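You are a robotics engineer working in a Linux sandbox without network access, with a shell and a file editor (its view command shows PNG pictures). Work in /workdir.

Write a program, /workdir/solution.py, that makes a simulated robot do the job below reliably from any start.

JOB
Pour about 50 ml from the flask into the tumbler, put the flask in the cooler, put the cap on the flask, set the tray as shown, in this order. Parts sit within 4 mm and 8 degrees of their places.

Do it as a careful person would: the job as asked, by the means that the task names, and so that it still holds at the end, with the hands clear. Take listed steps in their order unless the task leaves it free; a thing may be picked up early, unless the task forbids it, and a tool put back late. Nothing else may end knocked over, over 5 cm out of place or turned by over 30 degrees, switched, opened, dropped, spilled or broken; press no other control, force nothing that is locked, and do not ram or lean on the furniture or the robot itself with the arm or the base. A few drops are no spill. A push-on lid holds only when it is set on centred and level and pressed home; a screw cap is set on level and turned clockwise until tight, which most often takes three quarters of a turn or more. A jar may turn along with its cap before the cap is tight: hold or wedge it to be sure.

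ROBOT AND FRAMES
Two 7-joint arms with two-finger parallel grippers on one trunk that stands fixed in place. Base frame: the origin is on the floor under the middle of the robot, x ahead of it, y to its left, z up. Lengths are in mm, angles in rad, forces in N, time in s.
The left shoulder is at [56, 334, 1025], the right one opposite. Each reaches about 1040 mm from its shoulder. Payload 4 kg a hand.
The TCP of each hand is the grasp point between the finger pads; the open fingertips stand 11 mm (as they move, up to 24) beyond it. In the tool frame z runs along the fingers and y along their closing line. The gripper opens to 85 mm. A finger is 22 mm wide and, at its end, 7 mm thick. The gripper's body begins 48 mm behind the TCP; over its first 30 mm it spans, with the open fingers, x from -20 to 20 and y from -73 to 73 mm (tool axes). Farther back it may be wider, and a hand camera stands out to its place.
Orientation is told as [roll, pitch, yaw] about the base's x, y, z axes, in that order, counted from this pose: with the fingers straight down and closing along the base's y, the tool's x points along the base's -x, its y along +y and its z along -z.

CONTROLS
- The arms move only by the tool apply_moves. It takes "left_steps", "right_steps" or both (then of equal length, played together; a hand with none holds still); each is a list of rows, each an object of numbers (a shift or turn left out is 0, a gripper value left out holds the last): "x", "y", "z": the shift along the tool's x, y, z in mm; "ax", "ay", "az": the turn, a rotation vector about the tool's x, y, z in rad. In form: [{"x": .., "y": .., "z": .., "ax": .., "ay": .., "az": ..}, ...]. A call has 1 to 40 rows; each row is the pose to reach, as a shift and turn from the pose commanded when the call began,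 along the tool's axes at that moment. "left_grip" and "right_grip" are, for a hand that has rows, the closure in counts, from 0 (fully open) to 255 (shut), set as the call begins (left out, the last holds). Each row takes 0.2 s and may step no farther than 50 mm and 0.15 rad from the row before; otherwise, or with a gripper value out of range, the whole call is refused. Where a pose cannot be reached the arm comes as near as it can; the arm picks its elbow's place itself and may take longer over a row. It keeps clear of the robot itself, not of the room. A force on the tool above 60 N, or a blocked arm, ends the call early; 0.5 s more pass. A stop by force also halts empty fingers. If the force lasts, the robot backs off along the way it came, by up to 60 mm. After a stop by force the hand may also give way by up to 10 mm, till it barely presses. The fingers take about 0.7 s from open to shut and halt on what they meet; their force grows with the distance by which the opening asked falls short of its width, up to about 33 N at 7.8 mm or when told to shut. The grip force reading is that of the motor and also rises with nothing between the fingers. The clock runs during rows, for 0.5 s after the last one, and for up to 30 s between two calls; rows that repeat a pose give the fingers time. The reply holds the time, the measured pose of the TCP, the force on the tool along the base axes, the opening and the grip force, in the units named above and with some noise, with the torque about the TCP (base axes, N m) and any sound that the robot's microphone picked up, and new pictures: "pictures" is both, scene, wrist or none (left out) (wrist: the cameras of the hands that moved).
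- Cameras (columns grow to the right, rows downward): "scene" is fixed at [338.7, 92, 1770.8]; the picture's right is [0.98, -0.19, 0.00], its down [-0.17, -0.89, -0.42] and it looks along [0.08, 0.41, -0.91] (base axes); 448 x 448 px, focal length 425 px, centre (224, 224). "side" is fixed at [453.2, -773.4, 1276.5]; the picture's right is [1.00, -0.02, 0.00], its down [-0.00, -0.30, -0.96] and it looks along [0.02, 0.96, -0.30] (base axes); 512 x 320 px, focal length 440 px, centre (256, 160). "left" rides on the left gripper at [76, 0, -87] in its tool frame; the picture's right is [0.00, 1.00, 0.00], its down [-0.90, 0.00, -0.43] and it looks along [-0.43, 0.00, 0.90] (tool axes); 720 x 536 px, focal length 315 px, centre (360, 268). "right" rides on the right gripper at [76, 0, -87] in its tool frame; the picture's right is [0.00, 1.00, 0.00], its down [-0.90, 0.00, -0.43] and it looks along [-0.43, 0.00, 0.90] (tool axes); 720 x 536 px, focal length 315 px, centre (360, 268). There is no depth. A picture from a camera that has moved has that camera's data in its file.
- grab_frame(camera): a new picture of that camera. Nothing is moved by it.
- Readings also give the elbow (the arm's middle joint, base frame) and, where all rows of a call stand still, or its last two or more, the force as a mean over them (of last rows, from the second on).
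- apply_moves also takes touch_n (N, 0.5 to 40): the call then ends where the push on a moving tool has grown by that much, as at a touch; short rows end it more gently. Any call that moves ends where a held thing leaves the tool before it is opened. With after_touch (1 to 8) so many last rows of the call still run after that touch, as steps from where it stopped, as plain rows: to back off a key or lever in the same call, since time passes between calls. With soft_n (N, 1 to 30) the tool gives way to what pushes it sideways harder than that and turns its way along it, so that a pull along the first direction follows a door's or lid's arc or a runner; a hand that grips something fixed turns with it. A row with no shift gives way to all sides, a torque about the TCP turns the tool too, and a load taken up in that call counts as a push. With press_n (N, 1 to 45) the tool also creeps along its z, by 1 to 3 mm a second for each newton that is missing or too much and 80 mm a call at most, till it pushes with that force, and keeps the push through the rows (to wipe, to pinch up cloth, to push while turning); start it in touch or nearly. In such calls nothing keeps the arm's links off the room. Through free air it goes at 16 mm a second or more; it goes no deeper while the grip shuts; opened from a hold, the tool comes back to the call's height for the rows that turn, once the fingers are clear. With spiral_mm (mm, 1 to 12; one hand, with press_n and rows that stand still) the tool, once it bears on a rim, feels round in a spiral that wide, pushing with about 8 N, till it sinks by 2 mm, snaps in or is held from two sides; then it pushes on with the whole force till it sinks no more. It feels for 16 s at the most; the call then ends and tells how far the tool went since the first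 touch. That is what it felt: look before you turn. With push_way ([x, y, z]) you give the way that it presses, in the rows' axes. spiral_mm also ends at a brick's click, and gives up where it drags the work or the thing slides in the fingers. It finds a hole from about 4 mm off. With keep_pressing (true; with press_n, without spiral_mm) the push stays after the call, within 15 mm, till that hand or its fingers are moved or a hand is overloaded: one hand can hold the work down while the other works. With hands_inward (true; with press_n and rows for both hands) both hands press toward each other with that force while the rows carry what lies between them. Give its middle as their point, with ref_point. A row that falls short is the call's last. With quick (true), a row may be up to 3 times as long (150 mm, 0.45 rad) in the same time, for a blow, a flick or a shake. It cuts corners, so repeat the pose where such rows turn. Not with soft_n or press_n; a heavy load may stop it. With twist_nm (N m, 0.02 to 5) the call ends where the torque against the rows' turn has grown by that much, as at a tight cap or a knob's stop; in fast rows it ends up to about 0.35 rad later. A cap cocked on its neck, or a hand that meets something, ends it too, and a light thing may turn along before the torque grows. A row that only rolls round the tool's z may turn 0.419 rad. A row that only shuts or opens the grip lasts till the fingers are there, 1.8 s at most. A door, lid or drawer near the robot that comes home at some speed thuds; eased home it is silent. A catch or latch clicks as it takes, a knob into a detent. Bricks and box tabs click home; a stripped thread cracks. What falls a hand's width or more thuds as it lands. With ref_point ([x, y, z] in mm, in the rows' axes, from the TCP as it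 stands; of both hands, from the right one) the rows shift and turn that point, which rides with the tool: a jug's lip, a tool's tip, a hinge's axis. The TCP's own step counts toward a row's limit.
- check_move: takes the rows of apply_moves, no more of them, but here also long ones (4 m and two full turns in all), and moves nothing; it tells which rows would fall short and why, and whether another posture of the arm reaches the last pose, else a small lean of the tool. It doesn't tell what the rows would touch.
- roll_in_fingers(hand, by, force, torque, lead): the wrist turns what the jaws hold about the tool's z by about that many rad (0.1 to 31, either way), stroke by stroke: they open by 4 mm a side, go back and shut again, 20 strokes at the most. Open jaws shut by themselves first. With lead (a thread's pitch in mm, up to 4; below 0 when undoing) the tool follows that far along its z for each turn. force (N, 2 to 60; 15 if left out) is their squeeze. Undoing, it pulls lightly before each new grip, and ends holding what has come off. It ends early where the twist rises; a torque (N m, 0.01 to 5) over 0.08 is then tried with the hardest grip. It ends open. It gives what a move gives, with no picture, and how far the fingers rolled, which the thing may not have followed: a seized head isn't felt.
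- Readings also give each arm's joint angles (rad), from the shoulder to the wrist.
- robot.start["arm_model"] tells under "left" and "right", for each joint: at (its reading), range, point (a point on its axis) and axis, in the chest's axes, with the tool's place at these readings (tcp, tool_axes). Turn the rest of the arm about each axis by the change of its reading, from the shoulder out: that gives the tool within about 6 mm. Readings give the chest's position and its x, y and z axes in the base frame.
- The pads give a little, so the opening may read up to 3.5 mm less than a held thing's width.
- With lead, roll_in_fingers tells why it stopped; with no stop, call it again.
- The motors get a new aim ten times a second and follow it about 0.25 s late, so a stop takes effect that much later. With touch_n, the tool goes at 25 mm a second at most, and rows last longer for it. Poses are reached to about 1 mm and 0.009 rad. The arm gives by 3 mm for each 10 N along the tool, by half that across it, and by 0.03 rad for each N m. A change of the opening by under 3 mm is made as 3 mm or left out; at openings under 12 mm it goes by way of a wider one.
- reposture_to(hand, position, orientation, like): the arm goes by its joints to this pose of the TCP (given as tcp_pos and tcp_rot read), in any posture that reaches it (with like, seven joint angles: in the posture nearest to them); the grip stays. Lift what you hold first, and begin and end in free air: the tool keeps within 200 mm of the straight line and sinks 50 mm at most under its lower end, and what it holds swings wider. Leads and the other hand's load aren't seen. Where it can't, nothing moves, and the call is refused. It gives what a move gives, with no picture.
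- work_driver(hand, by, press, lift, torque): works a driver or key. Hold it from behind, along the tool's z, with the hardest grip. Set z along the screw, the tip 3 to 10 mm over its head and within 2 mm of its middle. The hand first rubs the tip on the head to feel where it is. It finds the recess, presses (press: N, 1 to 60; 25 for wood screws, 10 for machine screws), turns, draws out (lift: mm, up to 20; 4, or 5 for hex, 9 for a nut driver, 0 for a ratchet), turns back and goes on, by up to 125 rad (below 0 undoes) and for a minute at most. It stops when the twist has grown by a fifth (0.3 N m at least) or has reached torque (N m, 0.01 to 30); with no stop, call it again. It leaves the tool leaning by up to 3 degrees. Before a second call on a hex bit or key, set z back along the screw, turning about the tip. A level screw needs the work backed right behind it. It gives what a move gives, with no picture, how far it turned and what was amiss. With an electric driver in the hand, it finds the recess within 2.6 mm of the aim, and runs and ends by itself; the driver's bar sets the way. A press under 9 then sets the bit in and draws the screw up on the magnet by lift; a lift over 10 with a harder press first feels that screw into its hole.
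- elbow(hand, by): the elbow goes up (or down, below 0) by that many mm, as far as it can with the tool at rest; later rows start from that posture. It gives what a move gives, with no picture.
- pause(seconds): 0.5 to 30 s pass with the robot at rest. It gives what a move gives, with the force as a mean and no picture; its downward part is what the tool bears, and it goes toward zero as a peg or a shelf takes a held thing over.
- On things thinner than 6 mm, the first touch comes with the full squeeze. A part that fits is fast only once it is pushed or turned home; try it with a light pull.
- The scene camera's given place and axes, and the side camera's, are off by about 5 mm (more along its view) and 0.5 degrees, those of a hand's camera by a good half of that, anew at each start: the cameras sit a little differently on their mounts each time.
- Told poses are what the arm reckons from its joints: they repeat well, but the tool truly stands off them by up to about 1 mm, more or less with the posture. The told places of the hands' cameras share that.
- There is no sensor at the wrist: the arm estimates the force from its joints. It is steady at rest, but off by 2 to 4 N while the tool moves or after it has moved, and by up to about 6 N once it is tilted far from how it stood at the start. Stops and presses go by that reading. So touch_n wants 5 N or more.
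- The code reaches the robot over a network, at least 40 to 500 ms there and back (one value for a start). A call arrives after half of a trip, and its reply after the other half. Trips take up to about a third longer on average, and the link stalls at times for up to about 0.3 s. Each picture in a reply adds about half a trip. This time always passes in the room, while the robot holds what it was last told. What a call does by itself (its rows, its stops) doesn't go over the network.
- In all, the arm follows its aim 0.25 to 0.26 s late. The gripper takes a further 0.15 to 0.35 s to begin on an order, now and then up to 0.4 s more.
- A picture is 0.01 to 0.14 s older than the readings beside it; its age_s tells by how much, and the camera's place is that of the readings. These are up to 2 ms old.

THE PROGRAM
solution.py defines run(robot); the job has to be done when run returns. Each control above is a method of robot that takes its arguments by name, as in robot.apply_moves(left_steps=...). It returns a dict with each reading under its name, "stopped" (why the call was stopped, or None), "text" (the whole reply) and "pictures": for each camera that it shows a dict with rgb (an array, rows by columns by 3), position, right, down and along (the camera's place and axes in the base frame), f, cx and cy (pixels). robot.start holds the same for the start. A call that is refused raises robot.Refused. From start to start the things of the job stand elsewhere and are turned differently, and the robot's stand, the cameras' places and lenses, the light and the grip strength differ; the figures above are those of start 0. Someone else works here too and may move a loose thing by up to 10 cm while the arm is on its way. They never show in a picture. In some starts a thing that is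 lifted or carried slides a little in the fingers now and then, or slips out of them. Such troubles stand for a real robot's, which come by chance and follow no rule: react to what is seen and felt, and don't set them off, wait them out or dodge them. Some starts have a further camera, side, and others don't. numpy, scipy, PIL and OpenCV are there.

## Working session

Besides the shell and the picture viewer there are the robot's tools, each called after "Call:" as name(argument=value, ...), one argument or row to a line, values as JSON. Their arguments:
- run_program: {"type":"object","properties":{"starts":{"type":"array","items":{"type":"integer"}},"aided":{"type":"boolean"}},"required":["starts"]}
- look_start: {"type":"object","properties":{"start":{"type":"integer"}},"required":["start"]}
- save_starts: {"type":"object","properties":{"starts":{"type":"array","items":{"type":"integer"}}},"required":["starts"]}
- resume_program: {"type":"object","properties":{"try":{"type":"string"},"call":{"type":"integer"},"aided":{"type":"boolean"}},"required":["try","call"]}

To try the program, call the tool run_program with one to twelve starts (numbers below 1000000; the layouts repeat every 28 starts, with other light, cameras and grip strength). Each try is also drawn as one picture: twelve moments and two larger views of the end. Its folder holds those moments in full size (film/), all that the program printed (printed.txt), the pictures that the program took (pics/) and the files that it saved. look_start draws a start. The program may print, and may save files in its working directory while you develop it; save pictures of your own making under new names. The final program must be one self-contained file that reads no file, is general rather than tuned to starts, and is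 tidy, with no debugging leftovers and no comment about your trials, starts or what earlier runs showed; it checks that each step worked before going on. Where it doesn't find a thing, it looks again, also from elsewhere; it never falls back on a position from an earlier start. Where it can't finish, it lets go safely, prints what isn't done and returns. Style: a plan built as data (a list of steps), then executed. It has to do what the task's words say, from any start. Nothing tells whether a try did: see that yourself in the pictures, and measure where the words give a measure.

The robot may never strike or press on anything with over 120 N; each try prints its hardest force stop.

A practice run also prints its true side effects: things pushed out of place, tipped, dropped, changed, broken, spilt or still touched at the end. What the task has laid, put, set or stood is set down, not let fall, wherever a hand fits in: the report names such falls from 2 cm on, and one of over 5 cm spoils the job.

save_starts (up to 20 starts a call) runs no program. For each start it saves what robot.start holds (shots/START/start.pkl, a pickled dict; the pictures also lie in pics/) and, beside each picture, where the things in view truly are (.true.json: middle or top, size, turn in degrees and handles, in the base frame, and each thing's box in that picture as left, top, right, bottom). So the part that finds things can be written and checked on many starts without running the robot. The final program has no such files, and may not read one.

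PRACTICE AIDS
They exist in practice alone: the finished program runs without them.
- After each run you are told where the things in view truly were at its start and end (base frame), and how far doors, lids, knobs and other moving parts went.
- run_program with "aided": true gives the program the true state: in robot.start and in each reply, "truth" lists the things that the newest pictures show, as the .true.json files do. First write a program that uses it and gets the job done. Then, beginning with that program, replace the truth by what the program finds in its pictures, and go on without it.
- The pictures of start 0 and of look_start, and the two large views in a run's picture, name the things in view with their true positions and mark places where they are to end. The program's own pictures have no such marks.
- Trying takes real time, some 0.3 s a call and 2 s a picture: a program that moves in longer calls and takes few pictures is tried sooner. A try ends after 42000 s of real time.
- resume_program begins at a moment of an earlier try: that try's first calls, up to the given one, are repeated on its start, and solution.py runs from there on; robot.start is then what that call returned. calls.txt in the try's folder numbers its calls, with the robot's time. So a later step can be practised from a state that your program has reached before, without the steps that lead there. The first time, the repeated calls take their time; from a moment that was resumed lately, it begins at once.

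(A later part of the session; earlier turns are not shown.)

```bash
cd /workdir; cat src/c_fit.py src/d_find.py
```

```text
# ---------------------------------------------------------------- fitting shapes to pictures

CLOUD = np.vstack([np.zeros(6), np.random.default_rng(0).uniform(-1, 1, (1500, 6))])


def tool_pose(reading, hand):
    rot = Rotation.from_euler("xyz", reading[hand + "_tcp_rot"]).as_matrix() @ np.diag([-1.0, 1.0, -1.0])
    return frame(reading[hand + "_tcp_pos"], rot)


class Camera:
    """What is learnt about a camera: the error of its mount, and the table's colour in its pictures."""

    def __init__(self):
        self.mount, self.grey = np.eye(4), None


class View:
    """A picture with its camera's place, and the hand that stands in it."""

    def __init__(self, picture, camera, hand=None):
        self.rgb = np.asarray(picture["rgb"])
        self.smooth = cv2.GaussianBlur(np.sqrt(self.rgb.astype(np.float32) / 255), (0, 0), 0.7)
        axes = np.array([picture[k] for k in ("right", "down", "along")], float).T
        self.told = frame(picture["position"], Rotation.from_matrix(axes).as_matrix())
        self.camera, self.hand = camera, hand
        self.f, self.centre = picture["f"], np.array([picture["cx"], picture["cy"]]) - 0.5

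    def tones(self):
        """Lightness, red less green and green less blue, all as logarithms."""
        r, g, b = np.moveaxis(2 * np.log(self.smooth + 0.02), -1, 0)
        return np.dstack([(r + g + b) / 3, r - g, g - b])

    @property
    def pose(self):
        return self.told @ self.camera.mount

    @property
    def eye(self):
        return self.pose[:3, 3]

    def project(self, points):
        p = unapply(self.pose, points)
        return self.centre + self.f * p[..., :2] / np.maximum(p[..., 2:], 1e-3)

    def shows(self, pixels, border=3):
        return ((pixels > border) & (pixels < np.array(self.rgb.shape[1::-1]) - 1 - border)).all(-1)

    def uncovered(self, bodies):
        """1 for the pixels that neither the hand nor these bodies cover."""
        mask = np.ones(self.rgb.shape[:2], np.uint8)
        for body in list(bodies) + ([self.hand] if self.hand else []):
            for part in body.parts:
                points = apply(body.pose, part.skin(20.0))
                pixels = self.project(points[unapply(self.pose, points)[:, 2] > 15])
                if len(pixels) > 2 and not part.clear:
                    cv2.fillConvexPoly(mask, cv2.convexHull(pixels.astype(np.int32)), 0)
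        return np.pad(cv2.erode(mask, np.ones((5, 5)))[1:-1, 1:-1], 1).astype(np.float32)

    def sample(self, image, pixels):
        pixels = pixels.astype(np.float32)
        return cv2.remap(image, pixels[..., 0], pixels[..., 1], cv2.INTER_LINEAR, borderMode=cv2.BORDER_REPLICATE)


class Trace:
    """A body's lines in one view, with the strength of the picture's edges across them."""

    STEP = 0.5

    def __init__(self, view, body, others, reach):
        rows = body.lines(view.eye, list(others) + ([view.hand] if view.hand else []))
        rows = rows[view.shows(view.project(rows[:, :3]))]
        self.view, self.points = view, rows[:, :3]
        self.pixels = view.project(self.points)
        along = unit(view.project(self.points + rows[:, 3:6] * 0.1) - self.pixels)
        self.normal = along[:, ::-1] * (1, -1)
        self.bright = np.sign(((view.project(self.points + rows[:, 6:] * 0.1) - self.pixels) * self.normal).sum(1))
        camera = view.pose
        p = unapply(camera, self.points)
        slope = np.c_[self.normal, -(self.normal * p[:, :2]).sum(1) / p[:, 2]] * view.f / p[:, 2:]
        self.push = slope @ camera[:3, :3].T
        self.scale = view.f / p[:, 2]
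        count = int(np.ceil(reach / self.STEP)) + 2
        self.offsets = np.arange(-count, count + 1) * self.STEP
        self.strength = np.zeros((len(rows), len(self.offsets)))
        if len(rows):
            line = self.pixels[:, None] + self.offsets[:, None] * self.normal[:, None]
            profile = sum(view.sample(view.smooth, line + along[:, None] * k) for k in (-1, 0, 1)) / 3
            change = np.gradient(profile, self.STEP, axis=1)
            light = change.mean(-1)
            strength = np.sqrt(light ** 2 + 4 * change.var(-1))
            self.strength = np.where(self.bright[:, None] * light < 0, 0, strength)

    def __len__(self):
        return len(self.points)

    def jacobian(self, pivot):
        """Pixels across each line for a shift of the body and for a turn about the pivot."""
        return np.c_[self.push, np.cross(self.points - pivot, self.push)]

    def match(self, spread):
        """Offset and weight of the likeliest edge across each point."""
        s = self.strength
        peak = (s[:, 1:-1] >= s[:, :-2]) & (s[:, 1:-1] > s[:, 2:])
        merit = peak * np.minimum(s[:, 1:-1], 0.04) * np.exp(-0.5 * (self.offsets[1:-1] / spread) ** 2)
        best = merit.argmax(1) + 1
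        a, b, c = (s[np.arange(len(s)), best + k] for k in (-1, 0, 1))
        offset = self.offsets[best] + self.STEP * np.clip(0.5 * (a - c) / (a - 2 * b + c - 1e-9), -1, 1)
        return offset, (merit.max(1) > 0) * np.clip((b - 0.004) / 0.012, 0, 1)


def solve_step(jacobian, offset, weight, sigma, so_far, spread):
    """A robust least-squares step, with each value drawn back to 0 as by its sigma."""
    prior = 1 / np.maximum(sigma, 1e-7) ** 2
    step = np.zeros(len(sigma))
    for _ in range(4):
        w = weight / (1 + ((offset - jacobian @ step) / (0.5 * spread)) ** 2) ** 2
        normal = (jacobian.T * w) @ jacobian + np.diag(prior)
        step = np.linalg.solve(normal, jacobian.T @ (w * offset) - prior * so_far)
    return step, normal


def support(traces):
    """The share of the traced points that have an edge close by."""
    found = 0.0
    for trace in traces:
        offset, weight = trace.match(1.5)
        found += (weight * np.exp(-0.5 * (offset / 0.9) ** 2)).sum()
    return found / (sum(map(len, traces)) + 8)


def sharpness(body, views, others):
    """How strong the edges on a body's lines are in the mean, from 0 to 1."""
    strength = np.vstack([Trace(view, body, others, 1).strength[:, 2:-2] for view in views]).max(1)
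    return np.minimum(strength / 0.06, 1).sum() / (len(strength) + 8)


def fit(body, views, sigma, others=(), axes=np.eye(3), pivot=None, reach=4.0):
    """Move a body onto the edges in the views; gives it and its support.

    sigma tells how far it may shift along and turn about the axes (through the pivot).
    """
    pivot = body.pos if pivot is None else pivot
    sigma, total = np.array(sigma, float), np.zeros(6)
    free = sigma > 0
    basis = np.kron(np.eye(2), axes)[:, free]
    start = body.pose
    scales = [view.f / np.linalg.norm(view.eye - body.pos) for view in views]
    for spread in (None, 2.0, 1.5, 1.0, 1.0, 0.8):
        traces = [Trace(view, body, others, 1.5 * reach * scale if spread is None else 4)
                  for view, scale in zip(views, scales)]
        traces = [trace for trace in traces if len(trace) > 3]
        if not traces:
            return body, 0.0
        jacobians = [trace.jacobian(pivot + axes @ total[:3]) @ basis for trace in traces]
        if spread is None:
            total[free] = best_guess(traces, jacobians, sigma[free], reach)
        else:
            offset, weight = np.hstack([trace.match(spread) for trace in traces])
            total[free] += solve_step(np.vstack(jacobians), offset, weight, sigma[free], total[free], spread)[0]
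        body = body.at(shifted(turned(start, axes @ total[3:], pivot), axes @ total[:3]))
    return body, support([Trace(trace.view, body, others, 3) for trace in traces])


def best_guess(traces, jacobians, sigma, reach):
    """The step, out of a cloud of steps, that puts the lines on the strongest edges."""
    lever = np.sqrt((np.vstack(jacobians) ** 2).mean(0)) / np.mean([trace.scale.mean() for trace in traces])
    span = np.minimum(2 * sigma, reach / np.maximum(1.5 * lever, 1e-6))
    steps = CLOUD[:, :len(sigma)] * span
    merit = -0.01 * ((steps / sigma) ** 2).sum(1) * sum(map(len, traces))
    for trace, jacobian in zip(traces, jacobians):
        s = np.clip(trace.strength / 0.03, 0, 1)
        s = cv2.GaussianBlur(s.astype(np.float32), (0, 1), 1.5)
        every = max(1, len(trace) // 150)
        index = np.clip(np.rint((steps @ jacobian[::every].T - trace.offsets[0]) / trace.STEP), 0, s.shape[1] - 1)
        merit += every * s[np.arange(0, len(s), every), index.astype(int)].sum(1)
    return steps[merit.argmax()]


def track(body, view, axes, pinch, taken, doubt):
    """The held body as the picture bears it out best: as it was taken, slid between the pads, or swung about a bar."""
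    steady, slid = doubt * np.array([0.6, 0.4, 0.3, 0.006, 0.012, 0.006]), (1.5, 0.5, 4, 0.012, 0.05, 0.012)
    guesses = [(taken, steady, 2.0 * doubt, 0.0), (body.pose, slid, 9.0, 0.12),
               (shifted(body.pose, -10 * axes[:, 2]), slid, 9.0, 0.27)]
    if body.kind == "handle":
        guesses += [(turned(body.pose, axes[:, 0] * swing, pinch), (1, 0.5, 1, 0.012, 0.02, 0.008), 3.0, 0.07)
                    for swing in np.arange(-7, 8) * 0.03]
    choices = [(0.3, body)]
    for start, sigma, reach, handicap in guesses:
        found, backing = fit(body.at(start), [view], sigma, (), axes, pinch, reach)
        choices.append((backing - handicap, found))
    return max(choices, key=first)[1]


def track_flask(flask, view, axes, pinch):
    """The held flask, moved between the pads if its faint rims then lie clearly better on the picture's edges."""
    rims = [apply(flask.pose, rim.ring(rim.z1)) for rim in FLASK_RIMS]
    points = np.vstack(rims)
    tx, ty = np.vstack([unit(np.roll(pixels, 1, 0) - np.roll(pixels, -1, 0)) for pixels in map(view.project, rims)]).T
    grey = cv2.GaussianBlur(view.smooth.mean(-1), (0, 0), 1.0)
    slopes = [cv2.Sobel(grey, cv2.CV_32F, dx, 1 - dx, scale=1 / 8) for dx in (1, 0)]
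    shifts = np.mgrid[-6:6.1:0.4, -0.6:0.7:0.4, -14:4.3:0.7].reshape(3, -1).T
    choices = []
    for tilt in np.arange(-14, 15) * 0.01:
        turn = turned(np.eye(4), axes[:, 1] * tilt, pinch)
        pixels = view.project(apply(turn, points) + (shifts @ axes.T)[:, None])
        dx, dy = (view.sample(slope, pixels) for slope in slopes)
        merit = np.clip((np.abs(dx * ty - dy * tx) - np.abs(dx * tx + dy * ty)) / 0.006, 0, 1).mean(1)
        merit -= 0.006 * np.abs(shifts[:, 0]) + 0.002 * np.abs(shifts[:, 2]) + 0.25 * abs(tilt)
        choices.append((merit.max(), shifted(turn @ flask.pose, axes @ shifts[merit.argmax()])))
        if tilt == 0:
            choices.append((merit[np.abs(shifts).max(1) < 2.2].max() + 0.06, flask.pose))
    return flask.at(max(choices, key=first)[1])


def calibrate(tray, views):
    """Fit the tray and the mounts of the cameras together; gives the tray and its support."""
    cameras = list(dict.fromkeys(view.camera for view in views))
    sigma = np.r_[4, 4, 0.01, 0.001, 0.001, 0.03, [3, 3, 3, 0.006, 0.006, 0.006] * len(cameras),
                  [0.3, 0.3, 0.3, 0.0005, 0.0005, 0.0005] * len(views)]
    total = np.zeros(len(sigma))
    for spread in (7, 6, 5, 4, 3, 2, 1.5, 1, 1):
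        jacobians, matches = [], []
        for i, view in enumerate(views):
            trace = Trace(view, tray, (), 2 * spread)
            jacobian = np.zeros((len(trace), len(sigma) // 6, 6))
            own = 1 + cameras.index(view.camera)
            jacobian[:, 0] = trace.jacobian(tray.pos)
            jacobian[:, own] = -trace.jacobian(view.eye) @ np.kron(np.eye(2), view.pose[:3, :3])
            jacobian[:, 1 + len(cameras) + i] = jacobian[:, own]
            jacobians.append(jacobian.reshape(-1, len(sigma)))
            matches.append(trace.match(spread))
        step = solve_step(np.vstack(jacobians), *np.hstack(matches), sigma, total, spread)[0]
        total += step
        steps = step.reshape(-1, 2, 3)
        tray = tray.at(shifted(turned(tray.pose, steps[0, 1], tray.pos), steps[0, 0]))
        for pose, change in zip([camera.mount for camera in cameras] + [view.told for view in views], steps[1:]):
            pose[:] = pose @ frame(*change)
    return tray, support([Trace(view, tray, (), 3) for view in views])


# ---------------------------------------------------------------- finding things by their colours

CELL = 2.0
# The range of each tone, counted from the table's.
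COLOURS = {"grey": ((-0.55, 0.28), (-0.05, 0.05), (-0.07, 0.06)),
           "white": ((0.3, 2.0), (-0.04, 0.1), (-0.12, 0.08)),
           "bamboo": ((-0.5, 0.8), (0.13, 0.33), (0.16, 0.48)),
           "brown": ((-1.1, 0.1), (0.17, 0.58), (-0.06, 0.22)),
           "wood": ((-1.9, 0.15), (0.2, 0.65), (-0.1, 0.75)),
           "red": ((-1.5, -0.15), (0.22, 3.0), (-0.06, 0.45)),
           "wine": ((-4.0, -0.45), (0.03, 3.0), (-0.07, 0.25)),
           "blue": ((-4.0, 0.3), (-4.0, 0.05), (-3.0, -0.22)),
           "mint": ((-0.2, 0.9), (-0.22, -0.06), (-0.1, 0.08)),
           "yellow": ((-1.3, 0.8), (0.12, 0.5), (0.5, 5.0))}
# Wood is told from the tray's shadows by its red less that share of its yellow.
SHEARS = {"wood": 0.35}
SOFTNESS = np.array([0.15, 0.04, 0.05], np.float32)


def patch(inner, outer, half=(0, 0), at=(0, 0)):
    """Level points that lie between two distances from a point or from a rectangle's rim."""
    step = 1.0 if max(half) < 50 else CELL
    x, y = np.meshgrid(*(np.arange(-h - max(outer, 0), h + max(outer, 0) + 0.1, step) for h in half))
    distance = Prism(0, 1, half=half).outside(np.dstack([x, y, 0 * x]))
    return np.dstack([x, y])[(distance >= inner) & (distance <= outer)] + at


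# What tells each kind: (colour, weight, height, where).
SIGNS = {
    "tray": [("bamboo", 1, 12, patch(-90, -3, (145, 90))), ("bamboo", -1, 12, patch(6, 26, (145, 90)))],
    "table": [("grey", 1, 0, patch(-30, -4, (460, 225))), ("grey", -1, 0, patch(2, 12, (460, 225)))],
    "leaflet": [("white", 0.5, 8, patch(-9, 0, (208, 4), (0, 6))), ("white", -0.5, 0, patch(-9, 0, (208, 4), (0, -8))),
                ("white", 0.5, 60, np.vstack([patch(-9, 0, (4, 20), (x, 30)) for x in (-204, 204)])),
                ("white", -0.5, 60, np.vstack([patch(-9, 0, (4, 20), (x, 30)) for x in (-218, 218)]))],
    "block": [("bamboo", 1, 32, patch(-40, -2, (38, 85))), ("bamboo", -0.7, 32, patch(12, 22, (38, 85))),
              ("brown", 0.5, 170, patch(-9, 0, (6, 38), (-18, 0)))],
    "saucer": [("brown", 1, 14, patch(0, 27)), ("brown", -1, 14, patch(33, 38))],
    "lid": [("brown", 1, 11, patch(0, 27)), ("brown", -1, 11, patch(33, 38))],
    "cup": [("blue", 1, 60, patch(23, 26)), ("blue", -0.7, 68, patch(30, 35))],
    "tumbler": [("red", 1.6, 61, patch(26, 27)), ("red", -1, 61, patch(32, 36))],
    "pot": [("mint", 1.2, 35, patch(26, 28)), ("mint", -0.7, 36, patch(32, 36))],
    "picks": [("white", 1.4, 38, patch(11.5, 13)), ("white", -0.7, 39, patch(17, 21)),
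              ("white", -0.7, 50, patch(0, 6))],
    "cap": [("white", 1, 16, patch(0, 17)), ("white", -1, 16, patch(22, 27))],
    "juice": [("wine", 1, 0, patch(0, 22)), ("wine", -0.7, 0, patch(32, 38)), ("grey", -0.4, 0, patch(0, 22)),
              ("grey", 0.4, 0, patch(38, 46))],
    "handle": [("brown", 1.2, 170, patch(-9, 0, (6, 38))), ("brown", -1, 170, patch(10, 16, (6, 38)))],
    "stirrer": [("yellow", 1.2, 100, patch(0, 4.5)), ("yellow", -1, 100, patch(9, 13))],
}


def learn_grey(views, spots=None):
    """Take the table's colour from these spots on it, or else from the brighter pixels."""
    for camera in {view.camera for view in views}:
        tones = []
        for view in (view for view in views if view.camera is camera):
            free = view.uncovered(())
            if spots is None:
                low, high = np.percentile(view.tones[..., 0], (60, 85))
                tones.append(view.tones[(view.tones[..., 0] > low) & (view.tones[..., 0] < high) & (free > 0)])
            else:
                pixels = view.project(spots)[None]
                tones.append(view.sample(view.tones, pixels)[view.sample(free, pixels) > 0.9])
        camera.grey = np.median(np.vstack(tones), axis=0)


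def likeness(view, colour):
    low, high = np.array(COLOURS[colour], np.float32).T
    tones = view.tones - view.camera.grey
    tones[..., 1] -= SHEARS.get(colour, 0) * tones[..., 2]
    return np.clip(0.5 + np.minimum(tones - low, high - tones) / SOFTNESS, 0, 1).prod(-1)


def search(kind, views, middle, half, yaws=(0.0,), covers=(), count=1):
    """The best (merit, body) by colour, within `half` of the pose `middle` and turned from it by one of the yaws."""
    rim = int(max(np.linalg.norm(sign[3], axis=1).max() for sign in SIGNS[kind]) / CELL) + 2
    x, y = np.meshgrid(*(np.arange(-int(h / CELL) - rim, int(h / CELL) + rim + 1) * CELL for h in half))
    free = [view.uncovered(covers) for view in views]
    alike = {colour: [likeness(view, colour) * mask for view, mask in zip(views, free)]
             for colour in {sign[0] for sign in SIGNS[kind]}}
    layers = {}
    for colour, height in {(sign[0], sign[2]) for sign in SIGNS[kind]}:
        pixels = [view.project(apply(middle, np.dstack([x, y, 0 * x + height]))) for view in views]
        layers[colour, height] = [sum(view.sample(image, where) for view, image, where in zip(views, images, pixels))
                                  for images in (alike[colour], free)]
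    merit = np.zeros((len(yaws), *x.shape), np.float32)
    for i, yaw in enumerate(yaws):
        for colour, weight, height, points in SIGNS[kind]:
            cells = np.rint(points @ upright(0, 0, 0, yaw)[:2, :2].T / CELL).astype(int) + rim
            kernel = np.zeros((2 * rim + 1,) * 2, np.float32)
            np.add.at(kernel, (cells[:, 1], cells[:, 0]), 1 / len(cells))
            hits, seen = (cv2.filter2D(layer, -1, kernel) for layer in layers[colour, height])
            merit[i] += weight * hits / (seen + 0.2)
    inner = np.s_[rim:-rim, rim:-rim]
    best, turn, x, y = merit.max(0)[inner], merit.argmax(0)[inner], x[inner], y[inner]
    taken = np.zeros(best.shape, np.uint8)
    for body in covers:
        cells = (unapply(middle, apply(body.pose, body.skin(20.0)))[:, :2] - (x[0, 0], y[0, 0])) / CELL
        cv2.fillConvexPoly(taken, cv2.convexHull(cells.astype(np.int32)), 1)
    best[cv2.dilate(taken, np.ones((9, 9))) > 0] = -9
    out = []
    for _ in range(count):
        at = np.unravel_index(best.argmax(), best.shape)
        out.append((float(best[at]), make(kind, middle @ upright(x[at], y[at], 0, yaws[turn[at]]))))
        best[np.hypot(x - x[at], y - y[at]) < rim * CELL * 0.7] = -9
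    return out


def rough_tray(view):
    """(merit by colour and edges, body) for the likeliest place of the tray in one picture of the room."""
    learn_grey([view])
    merit, tray = search("tray", [view], upright(520, 0, TABLE), (330, 700), np.arange(36) * np.pi / 36)[0]
    if tray.pose[:2, 1] @ tray.pos[:2] < 0:
        tray = tray.at(tray.pose @ upright(0, 0, 0, np.pi))
    tray, backing = fit(tray, [view], (8, 8, 0, 0, 0, 0.05), reach=14.0)
    return (merit + backing) * view.shows(view.project(tray.pos)), tray


def best_views(body, views, others, count=4):
    """The views that show most of a body."""
    def shown(view):
        points = body.lines(view.eye, [*others, view.hand] if view.hand else others)[:, :3]
        return view.shows(view.project(points)).sum() / np.linalg.norm(view.eye - body.pos)
    return sorted(views, key=shown, reverse=True)[:count]


def candidates(kind, views, middle, half, others):
    """(merit by colour, support by edges, body) for the likeliest places of a thing that stands on `middle`'s plane."""
    turns = np.arange({"block": 48, "handle": 24}.get(kind, 1)) * np.pi / 24
    if kind == "juice":
        found = [(merit, body.at(body.pose @ upright(0, 0, 0, yaw))) for level in (40, 52, 64, 76)
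                 for merit, body in search(kind, views, raised(middle, level), half, turns, others, 2)
                 for yaw in (0, 0.52, 1.05)]
    else:
        found = search(kind, views, middle, half, turns, others, 5)
    sigma = (5, 5, 6 if kind == "juice" else 0, 0, 0, {"juice": 0.15, "block": 0.05, "handle": 0.05}.get(kind, 0))
    out = []
    for merit, body in found:
        if merit > 0.25:
            chosen = best_views(body, views, others)
            body, backing = fit(body, chosen, sigma, others, reach=7.0)
            rival = {"saucer": "lid", "lid": "saucer"}.get(kind)
            if not rival or fit(make(rival, body.pose), chosen, sigma, others)[1] < backing:
                out.append((merit, backing, body))
    return sorted(out, key=lambda choice: -choice[0] - 2 * choice[1])


# ---------------------------------------------------------------- finding a thing that has fallen

HUES = {"stirrer": "yellow", "handle": "wood", "saucer": "wood", "lid": "wood", "cap": "white", "picks": "white",
        "pot": "mint"}
VOXEL = 2.5
SPACE = np.array([320.0, 320.0, 200.0])


def telling(view, colour, others):
    """1 for the pixels in which that colour would tell of a thing; the leaflet is white itself."""
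    return view.uncovered(other for other in others if other.kind == "leaflet" and colour == "white")


def carve(colour, views, corner, table, others):
    """For each voxel over the table in the space from that corner, how well the views agree that it has the colour."""
    points = corner + np.moveaxis(np.indices((SPACE / VOXEL).astype(int)), 0, -1) * VOXEL
    hits, seen = [], []
    for view in views:
        free, pixels = telling(view, colour, others), view.project(points.reshape(len(points), -1, 3))
        hits.append(view.sample(likeness(view, colour) * free, pixels).reshape(points.shape[:3]))
        seen.append(view.sample(free, pixels).reshape(points.shape[:3]))
    likely, volume = (sum(hits) > 1.2) & (table.distance(points[:, :, :1]) < 20), np.zeros(points.shape[:3])
    weight = np.full(likely.sum(), 0.5)
    for view, hit, shown in zip(views, hits, seen):
        open_to = ~np.any([other.hides(points[likely], view.eye, 1.5) for other in others], axis=0)
        volume[likely] += open_to * hit[likely]
        weight += open_to * shown[likely]
    volume[likely] = (volume[likely] / weight) ** 3
    return np.pad(volume[1:-1, 1:-1, 1:-1], 1)


def fillings(kind, volume, corner, count):
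    """The distinct poses in which the thing best fills the volume, found by climbing from random ones."""
    rng = np.random.default_rng(0)
    body = make(kind, np.eye(4))
    cloud = rng.uniform(body.skin().min(0) - 8, body.skin().max(0) + 8, (4000, 3))
    depth = body.distance(cloud)
    inner, outer = cloud[depth < -0.5][:60], cloud[(depth > 4) & (depth < 8)][:60]
    middle = inner.mean(0)
    probes = np.vstack([inner, outer]) - middle
    weights = np.r_[[1 / len(inner)] * len(inner), [-0.6 / len(outer)] * len(outer)]

    def merit(places, turns):
        cells = np.rint((places[:, None] + probes @ turns.transpose(0, 2, 1) - corner) / VOXEL).astype(int)
        return volume[tuple(np.clip(cells, 0, np.array(volume.shape) - 1).T)].T @ weights

    cells = rng.choice(volume.size, 30000, p=(volume.ravel() + 1e-12) / (volume + 1e-12).sum())
    turns = Rotation.random(len(cells), rng).as_matrix()
    places = corner + np.transpose(np.unravel_index(cells, volume.shape)) * VOXEL
    places -= (turns @ (rng.choice(inner, len(cells)) - middle)[..., None])[..., 0]
    best = np.argsort(-merit(places, turns))[:400]
    places, turns, merits = places[best], turns[best], merit(places[best], turns[best])
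    for spread in np.geomspace(8, 0.7, 300):
        new_places = places + rng.normal(0, spread / 2, places.shape)
        new_turns = Rotation.from_rotvec(rng.normal(0, spread / 40, places.shape)).as_matrix() @ turns
        new_merits = merit(new_places, new_turns)
        up = new_merits > merits
        places[up], turns[up], merits[up] = new_places[up], new_turns[up], new_merits[up]
    out = []
    for i in np.argsort(-merits):
        pose = frame(places[i], turns[i]) @ frame(-middle)
        if len(out) < count and merits[i] > 0.05 and all(gap(pose, other) > 10 for other in out):
            out.append(pose)
    return out


def colour_share(body, views, others):
    """How much of what shows of the thing has its colour."""
    points = apply(body.pose, body.parts[0].skin(5.0) if body.kind in ("handle", "picks") else body.skin(5.0))
    points += 0.15 * (points.mean(0) - points)
    hits, seen = 0.0, 10.0
    for view in views:
        pixels = view.project(points[~np.any([other.hides(points, view.eye, 1.5) for other in others], axis=0)])[None]
        if pixels.size:
            free = telling(view, HUES[body.kind], others)
            hits += view.sample(likeness(view, HUES[body.kind]) * free, pixels).sum()
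            seen += view.sample(free, pixels).sum()
    return hits / seen


def unrest(body, others):
    """By how many mm the thing floats, is sunk in the table, or has its middle outside of what it rests on."""
    points = apply(body.pose, body.skin(5.0))
    room = np.min([points[:, 2] - TABLE] + [np.maximum(other.distance(points), 0) for other in others], axis=0)
    resting = cv2.convexHull(points[room < room.min() + 3, :2].astype(np.float32))
    outside = -cv2.pointPolygonTest(resting, tuple(points[:, :2].mean(0)), True)
    return max(0.0, abs(room.min()) - 1.5) + max(0.0, outside - 3) / 3


def guesses(kind, views, spot, table, others):
    """Poses in which a fallen thing may lie: by the space that its colour fills, and level on the table or the tray."""
    corner = np.array([*(spot[:2] - SPACE[:2] / 2), TABLE - VOXEL])
    volume = carve(HUES[kind], views, corner, table, others)
    if kind == "handle":
        bars = [fit(make("bar", pose), views, (4, 4, 4, 0.15, 0.15, 0.15), others, reach=6.0)[0]
                for pose in fillings("bar", volume, corner, 4)]
        poses = [bar.pose @ upright(0, 0, 0, roll) @ frame(rot=(np.pi / 2, 0, 0)) @ frame((0, 0, -165))
                 for bar in bars for roll in np.arange(0, 2 * np.pi, 0.04)]
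        poses = [pose for pose in poses if pose[2, 3] > TABLE - 15]
        poses.sort(key=lambda pose: -support([Trace(view, make(kind, pose), others, 3) for view in views]))
        return poses[:8]
    poses = fillings(kind, volume, corner, 8)
    planes = [upright(*spot[:2], TABLE + height) for height in (0, 8, 16)]
    level = [body.pose for plane in planes
             for _, body in search(kind, views, plane, SPACE[:2] / 2, covers=others[1:], count=2)]
    level += [upright(*apply(pose, (0, 0, 8))[:2], TABLE + height) for pose in poses[:2] for height in (0, 8)]
    return poses + level + [pose @ frame((0, 0, 16), (np.pi, 0, 0)) for pose in level if kind in ("cap", "saucer")]


def fallen(kind, views, spot, table, others):
    """(merit, body) for the likeliest way in which the thing rests near the spot."""
    def tried(pose, tilt=0.1, rise=4.0):
        body = make(kind, pose)
        for reach in (7.0, 3.0):
            body, backing = fit(body, views, (4, 4, rise, tilt, tilt, 0.1), others, pivot=body.middle, reach=reach)
        doubt = 0.02 * min(unrest(body, others), 10) + 0.5 * tilt
        return backing + 0.4 * colour_share(body, views, others) - doubt, body

    merit, body = max(map(tried, guesses(kind, views, spot, table, others)), key=first, default=(0.0, None))
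    if body is None:
        return merit, body
    choices = [(merit, body), tried(turned(body.pose, body.pose[:3, 0] * np.pi, body.middle))]
    choices += [tried(upright(*body.pos, yaw_of(body.pose)) @ frame(rot=(side, 0, 0)), 0.0)
                for _, body in choices for side in (0, np.pi) if abs(tilt_of(body.pose) - side) < 0.12]
    if kind == "handle":
        bar = upright(*apply(body.pose, (0, 0, 165))[:2], TABLE + 10.3, np.arctan2(body.pose[1, 2], body.pose[0, 2]))
        choices.append(tried(bar @ frame(rot=(0, np.arccos((10.3 - 4.7) / 165), 0)) @ frame((0, 0, -165)), 0.0, 0.0))
    # A hollow face shows all the lines of a flat one and more, so their number counts too.
    lines = [1 + sum(len(Trace(view, body, others, 1)) for view in views) for _, body in choices]
    return choices[np.argmax([merit for merit, _ in choices] + 0.3 * np.log(lines))]
```

```bash
cd /workdir; cat src/e_motion.py
```

```text
# ---------------------------------------------------------------- moving the arms

UPPER_ARM, FOREARM = 421.0, 314.0
NEAREST, FARTHEST, STEEPEST = 285.0, 712.0, 0.22
CAMERA = np.array([76.0, 0.0, -87.0])
GAZE = np.array([-0.24, 0.0, 0.97])
LEVELS = (0, 60, 100, 130, 160, 200, 240, 290, 340, 400)
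SLANTS = [UP] + [np.array([np.cos(a) * run, np.sin(a) * run, 1])
                 for run in (0.2, 0.6) for a in np.arange(8) * np.pi / 4]
WIDE = 10


class Trouble(Exception):
    """A step cannot go on as it was planned."""


class NoWay(Trouble):
    """A move was ruled out before it began; the step may be planned another way."""


def hand_pose(pos, heading, lean, roll=0.0):
    """Camera side toward `heading`, fingers leaning that way by `lean` and sideways by `roll`."""
    return frame(pos, Rotation.from_euler("ZYX", [heading, -lean, np.pi + roll]).as_matrix())


def heading_of(pose):
    return np.arctan2(pose[1, 0] + pose[0, 1], pose[0, 0] - pose[1, 1])


def reach_band(height):
    """Least and greatest level distance of the wrist from the shoulder; the upper arm never stands upright."""
    over_elbow = height - UPPER_ARM * np.cos(STEEPEST)
    past_elbow, near, far = np.sqrt(np.maximum(
        np.square([FOREARM, NEAREST, FARTHEST]) - np.square([over_elbow, height, height]), 0))
    return max(UPPER_ARM * np.sin(STEEPEST) + past_elbow, near), far


def blend(a, b, t, turn=None):
    """The pose part way from a to b, turning about the vertical by `turn` in all."""
    turn = wrap(heading_of(b) - heading_of(a)) if turn is None else turn
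    rest = rotvec_of(a.T @ frame(rot=-UP * turn) @ b)
    rot = frame(rot=UP * turn * t) @ frame(rot=a[:3, :3]) @ frame(rot=rest * t)
    return frame(a[:3, 3] + (b[:3, 3] - a[:3, 3]) * t, rot[:3, :3])


def stride(a, b, step, swing):
    """How many rows it takes from a to b."""
    return max(gap(a, b) / step, np.linalg.norm(rotvec_of(a.T @ b)) / swing)


def paced(poses, step, swing, ease=0):
    """Evenly timed poses along a chain of poses, easing in and out over `ease` rows."""
    lengths = np.r_[0, np.cumsum([stride(a, b, step, swing) + 1e-6 for a, b in zip(poses, poses[1:])])]
    for count in itertools.count(max(1, int(np.ceil(lengths[-1])))):
        speed = np.minimum(1, np.minimum(np.arange(1, count + 1), np.arange(count, 0, -1)) / (ease + 1))
        if speed.sum() >= lengths[-1]:
            break
    out = []
    for s in np.cumsum(speed) / speed.sum() * lengths[-1]:
        i = min(np.searchsorted(lengths, s) - 1, len(poses) - 2)
        out.append(blend(poses[i], poses[i + 1], (s - lengths[i]) / (lengths[i + 1] - lengths[i])))
    return out


def clearance(poses, points, bodies, cap=15.0, table=True):
    """The least distance, up to cap, of points carried through the poses from the bodies and the table."""
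    cloud = np.vstack([apply(pose, points) for pose in poses])
    least = min(cap, cloud[:, 2].min() - TABLE) if table else cap
    for body in bodies:
        least = min(least, body.distance(cloud, cap).min())
    return least


def crowding(poses, points, bodies):
    """A cost for each part of the bodies that the points come near; infinite if they all but touch."""
    cloud = np.vstack([apply(pose, points) for pose in poses])
    cost = 0.0
    for body in bodies:
        local = unapply(body.pose, cloud)
        for part in body.parts:
            near = local[((local - part.middle) ** 2).sum(1) < (part.reach + 12) ** 2]
            least = part.distance(near).min(initial=12)
            if least < 1:
                return np.inf
            cost += 1.5 * (1 - least / 12) ** 2
    return cost


class Arm:
    """One arm: what it can reach, and its moves, grip and camera."""

    def __init__(self, robot, state, name):
        self.robot, self.state, self.name = robot, state, name
        self.model = model = {key: np.array(value, float) for key, value in robot.start["arm_model"][name].items()}
        self.shoulder = model["point"][1] + robot.start["chest position"]
        self.length = np.linalg.norm(model["tcp"] - model["point"][5])
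        self.home_joints = np.r_[0.5 * np.sign(self.shoulder[1] * model["axis"][0, 2]), 0.33, 0, 1.2, 0, 1.61, 0]
        self.home = self.pose_at(self.home_joints)
        self.aim = self.pose
        self.camera = Camera()
        self.held = self.taken = self.pickup = self.doubt = None
        self.shunned = []

    @property
    def pose(self):
        return tool_pose(self.state, self.name)

    @property
    def opening(self):
        return self.state[self.name + "_grip_width"]

    @property
    def joints(self):
        return np.array(self.state[self.name + "_joint angles"])

    @property
    def flipped(self):
        return self.joints[5] < 0 or abs(self.joints[4]) > 2.4

    @property
    def wound(self):
        """Whether the joints have left the posture that the reckoning of reach counts on."""
        return self.flipped or self.joints[1] < 0 or abs(self.joints[2]) > 1.6

    def pose_at(self, joints):
        pose = frame(self.model["tcp"], self.model["tool_axes"].T)
        links = zip(self.model["point"], self.model["axis"], joints - self.model["at"])
        for point, axis, change in reversed(list(links)):
            pose = turned(pose, axis * change, point)
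        return shifted(pose, self.shoulder - self.model["point"][1])

    def wrist(self, pose):
        return pose[:3, 3] - self.length * pose[:3, 2] - self.shoulder

    def bearing(self, pose):
        wrist = self.wrist(pose)
        return np.arctan2(wrist[1], wrist[0])

    def elbow(self, pose):
        """The elbow's highest place for a pose, from the shoulder."""
        wrist = self.wrist(pose)
        d = np.linalg.norm(wrist)
        cosine = np.clip((UPPER_ARM ** 2 + d ** 2 - FOREARM ** 2) / (2 * UPPER_ARM * d), -1, 1)
        return UPPER_ARM * (wrist / d * cosine + unit(UP - wrist * wrist[2] / d ** 2) * np.sqrt(1 - cosine ** 2))

    def twist(self, pose):
        """The heading counted from the arm's own direction: about what the wrist joints have to turn."""
        return wrap(heading_of(pose) - self.bearing(pose))

    def strain(self, pose):
        """0 for a pose well within reach, 1 near a limit, 3 in the small reserve beyond it, and else infinite."""
        wrist = self.wrist(pose)
        flat = np.linalg.norm(wrist[:2])
        low, high = reach_band(wrist[2])
        if not low - 8 <= flat <= high + 8 or any(stride(pose, other, 15, 0.3) < 1 for other in self.shunned):
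            return np.inf
        bend = np.arccos(np.clip(unit(wrist - self.elbow(pose)) @ pose[:3, 2], -1, 1))
        twist, bearing = abs(self.twist(pose)), abs(self.bearing(pose))
        excess = max(bend - 2.0, twist - 2.85, bearing - 2.3)
        if excess > 0 or not low <= flat <= high:
            return 3.0 if excess < 0.04 else np.inf
        return max(0, 1 - (high - flat) / 60, 0.6 - (flat - low) / 80, (bend - 1.55) / 0.4, 0.7 - 1.5 * bend,
                   (twist - 1.3) / 1.1, (bearing - 1.6) / 0.6)

    def within_reach(self, pose):
        """The pose, moved level toward or away from the shoulder as far as the reach asks."""
        wrist = self.wrist(pose)
        flat = np.linalg.norm(wrist[:2])
        low, high = reach_band(wrist[2])
        return shifted(pose, [*(wrist[:2] / flat * (np.clip(flat, low + 1, high - 1) - flat)), 0])

    def bulk(self, opening=None, held=None):
        points = hand_skin(round(self.opening if opening is None else opening))
        return points if held is None else np.vstack([points, apply(held.pose, held.skin())])

    def shaft(self, pose, height, points, bodies, berth):
        """A clear chain of poses from this one up to that height, upright if it can be and else slanted; or None."""
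        rise = max(0.0, height - pose[2, 3])
        need = min(berth, clearance([pose], points, bodies) - 1)
        for slant in SLANTS if rise > 0.5 and berth < WIDE else SLANTS[:1]:
            bend = shifted(pose, slant * min(rise, 80))
            top = raised(bend, rise - min(rise, 80))
            chain = [pose] + [self.within_reach(way) for way in paced([pose, bend, top], 12, 1)]
            if all(clearance(chain[::every], points, bodies) >= need for every in (5, 1)):
                return chain
        return None

    def routes(self, goal, points, bodies, via):
        """Yield the lowest clear ways to the goal, straight or bent toward `via`; those with a wide berth come first.

        A way is a list of legs (up, across, down), each a chain of poses.
        """
        start = self.aim
        natural = self.bearing(goal) - self.bearing(start) + self.twist(goal) - self.twist(start)
        turns = [natural] + [natural - np.sign(natural) * 2 * np.pi] * int(self.wound)
        far = stride(start, goal, 10, 0.1) > 1
        need = (20 if self.held else 12) if far else clearance([start, goal], points, bodies) - 1
        for turn, berth, detour in itertools.product(turns, (WIDE, 3), (0.0, 1.0)):
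            for level in LEVELS:
                height = max(TABLE + level, goal[2, 3])
                up, down = (self.shaft(pose, height, points, bodies, berth) for pose in (start, goal))
                if up is None or down is None:
                    continue
                count = int(max(abs(turn) / 0.25, stride(up[-1], down[-1], 30, 0.25), 6 * detour)) + 1
                across = [blend(up[-1], down[-1], t, turn) for t in np.linspace(0, 1, count + 1)]
                pull = detour * np.array([*(via - across[count // 2][:3, 3])[:2], 0])
                across = [shifted(pose, pull * np.sin(np.pi * i / count)) for i, pose in enumerate(across)]
                across = across[:1] + [self.within_reach(pose) for pose in paced(across, 12, 0.08)]
                if all(clearance(across[::every], points, bodies, need + 1) >= need for every in (5, 1)):
                    legs = up, across, down[::-1]
                    yield [leg[1:] for leg in legs if stride(leg[0], leg[len(leg) // 2], 1, 0.01) > 0.5]
                    break

    def call(self, control, **arguments):
        try:
            reply = getattr(self.robot, control)(**arguments)
        except self.robot.Refused as refusal:
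            raise Trouble(f"{control} was refused: {refusal}") from refusal
        self.state.update({key: value for key, value in reply.items() if key in self.state})
        self.state["sounds"] += str(reply.get("heard") or "")
        return reply

    def rows(self, poses):
        back = inverse(self.aim)
        return [dict(zip(("x", "y", "z", "ax", "ay", "az"), map(float, (*step[:3, 3], *rotvec_of(step)))))
                for step in (back @ pose for pose in poses)]

    def can_follow(self, poses):
        """Ask the robot whether the arm gets through the poses."""
        reply = self.call("check_move", **{self.name + "_steps": self.rows(poses[::-(len(poses) // 40 + 1)][::-1])})
        return "short" not in reply["text"]

    def play(self, poses, opening=None, **options):
        """One call through the given poses. Rows count from the commanded pose, so that is kept track of."""
        if opening is not None:
            options[self.name + "_grip"] = int(np.clip(round((85.7 - opening) / 0.337), 0, 255))
        reply = self.call("apply_moves", **{self.name + "_steps": self.rows(poses)}, **options)
        plain = not reply["stopped"] and "press_n" not in options and stride(poses[-1], self.pose, 4, 0.02) < 1
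        self.aim = blend(poses[-1], self.pose, min(0.8, 0.2 + gap(self.aim, poses[-1]) / 300) if plain else 1.0)
        return reply

    def follow(self, legs, step=45.0, swing=0.13, ease=1, **options):
        """Go through chains of poses, all but halting at the end of each; gives the last reply."""
        poses = [self.aim]
        for leg in legs:
            poses += paced([poses[-1], *leg], step, swing, ease) + leg[-1:]
        poses = poses[1:] or poses
        while True:
            count = sum(1 for _ in itertools.takewhile(
                lambda pose: np.linalg.norm(rotvec_of(self.aim.T @ pose)) < 2.9, poses[:40]))
            reply = self.play(poses[:count], **options)
            if reply["stopped"] or count == len(poses) or stride(self.aim, poses[count], 50, 0.15) > 1:
                return reply
            poses = poses[count:]

    def move(self, goal, step=20.0, **options):
        """Go straight to the goal; tells whether nothing stopped the hand."""
        return not self.follow([[goal]], step, 0.06, **options)["stopped"]

    def rise(self, height, step=20.0):
        self.move(raised(self.aim, height), step)

    def grip(self, opening):
        self.play([self.aim], opening)

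    def way_home(self, step):
        """Postures that lead home, that far apart; a flipped wrist is made straight and spun back on the way."""
        stops = [self.joints, self.home_joints]
        if self.flipped:
            straight = np.r_[self.home_joints[0], 0.1, 0, 2.0, self.joints[4], 0, self.joints[6]]
            stops[1:1] = straight, straight * (1, 1, 1, 1, 0, 0, 0)
        counts = [int(np.abs((b - a) * (1, 1.5, 1, 1, 0.5, 1, 0.3)).max() / step) + 1 for a, b in zip(stops, stops[1:])]
        return np.vstack([np.linspace(a, b, count + 1)[1:] for a, b, count in zip(stops, stops[1:], counts)])

    def go_home(self):
        for joints in self.way_home(0.9):
            pose = self.pose_at(joints)
            rot = Rotation.from_matrix(pose[:3, :3] @ np.diag([-1.0, 1.0, -1.0])).as_euler("xyz")
            self.call("reposture_to", hand=self.name, position=pose[:3, 3].tolist(), orientation=rot.tolist(),
                      like=joints.tolist())
            self.aim = self.pose

    def lift_elbow(self):
        sunk = self.shoulder[2] + self.elbow(self.pose)[2] - self.state[self.name + "_elbow"][2]
        if sunk > 30:
            self.call("elbow", hand=self.name, by=float(min(sunk, 400)))
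            self.aim = blend(self.aim, self.pose, 0.5)

    def view(self):
        picture = self.call("grab_frame", camera=self.name)["pictures"][self.name]
        return View(picture, self.camera, Body("hand", hand_parts(round(self.opening, 1)), self.pose))

    def vantages(self, spot, distance, heading=None, slant=0.2):
        """(cost, pose) for pictures of a spot from about that far, with the camera about that way round."""
        own = np.arctan2(*(spot - self.shoulder)[1::-1])
        out = []
        for turn, lean in itertools.product(np.arange(-6, 7) * 0.3, (0.0, 0.25, 0.5, 0.75, 1.0)):
            pose = hand_pose((0, 0, 0), own + turn, lean)
            pose = shifted(pose, spot - apply(pose, CAMERA + GAZE * distance))
            near = self.within_reach(pose)
            off = 0.1 * abs(turn) if heading is None else abs(wrap(own + turn - heading))
            awry = (0.4 + slant) * abs(lean - slant)
            out.append((gap(pose, near) / distance * 5 + self.strain(near) + 0.7 * off + awry, near))
        return out
```

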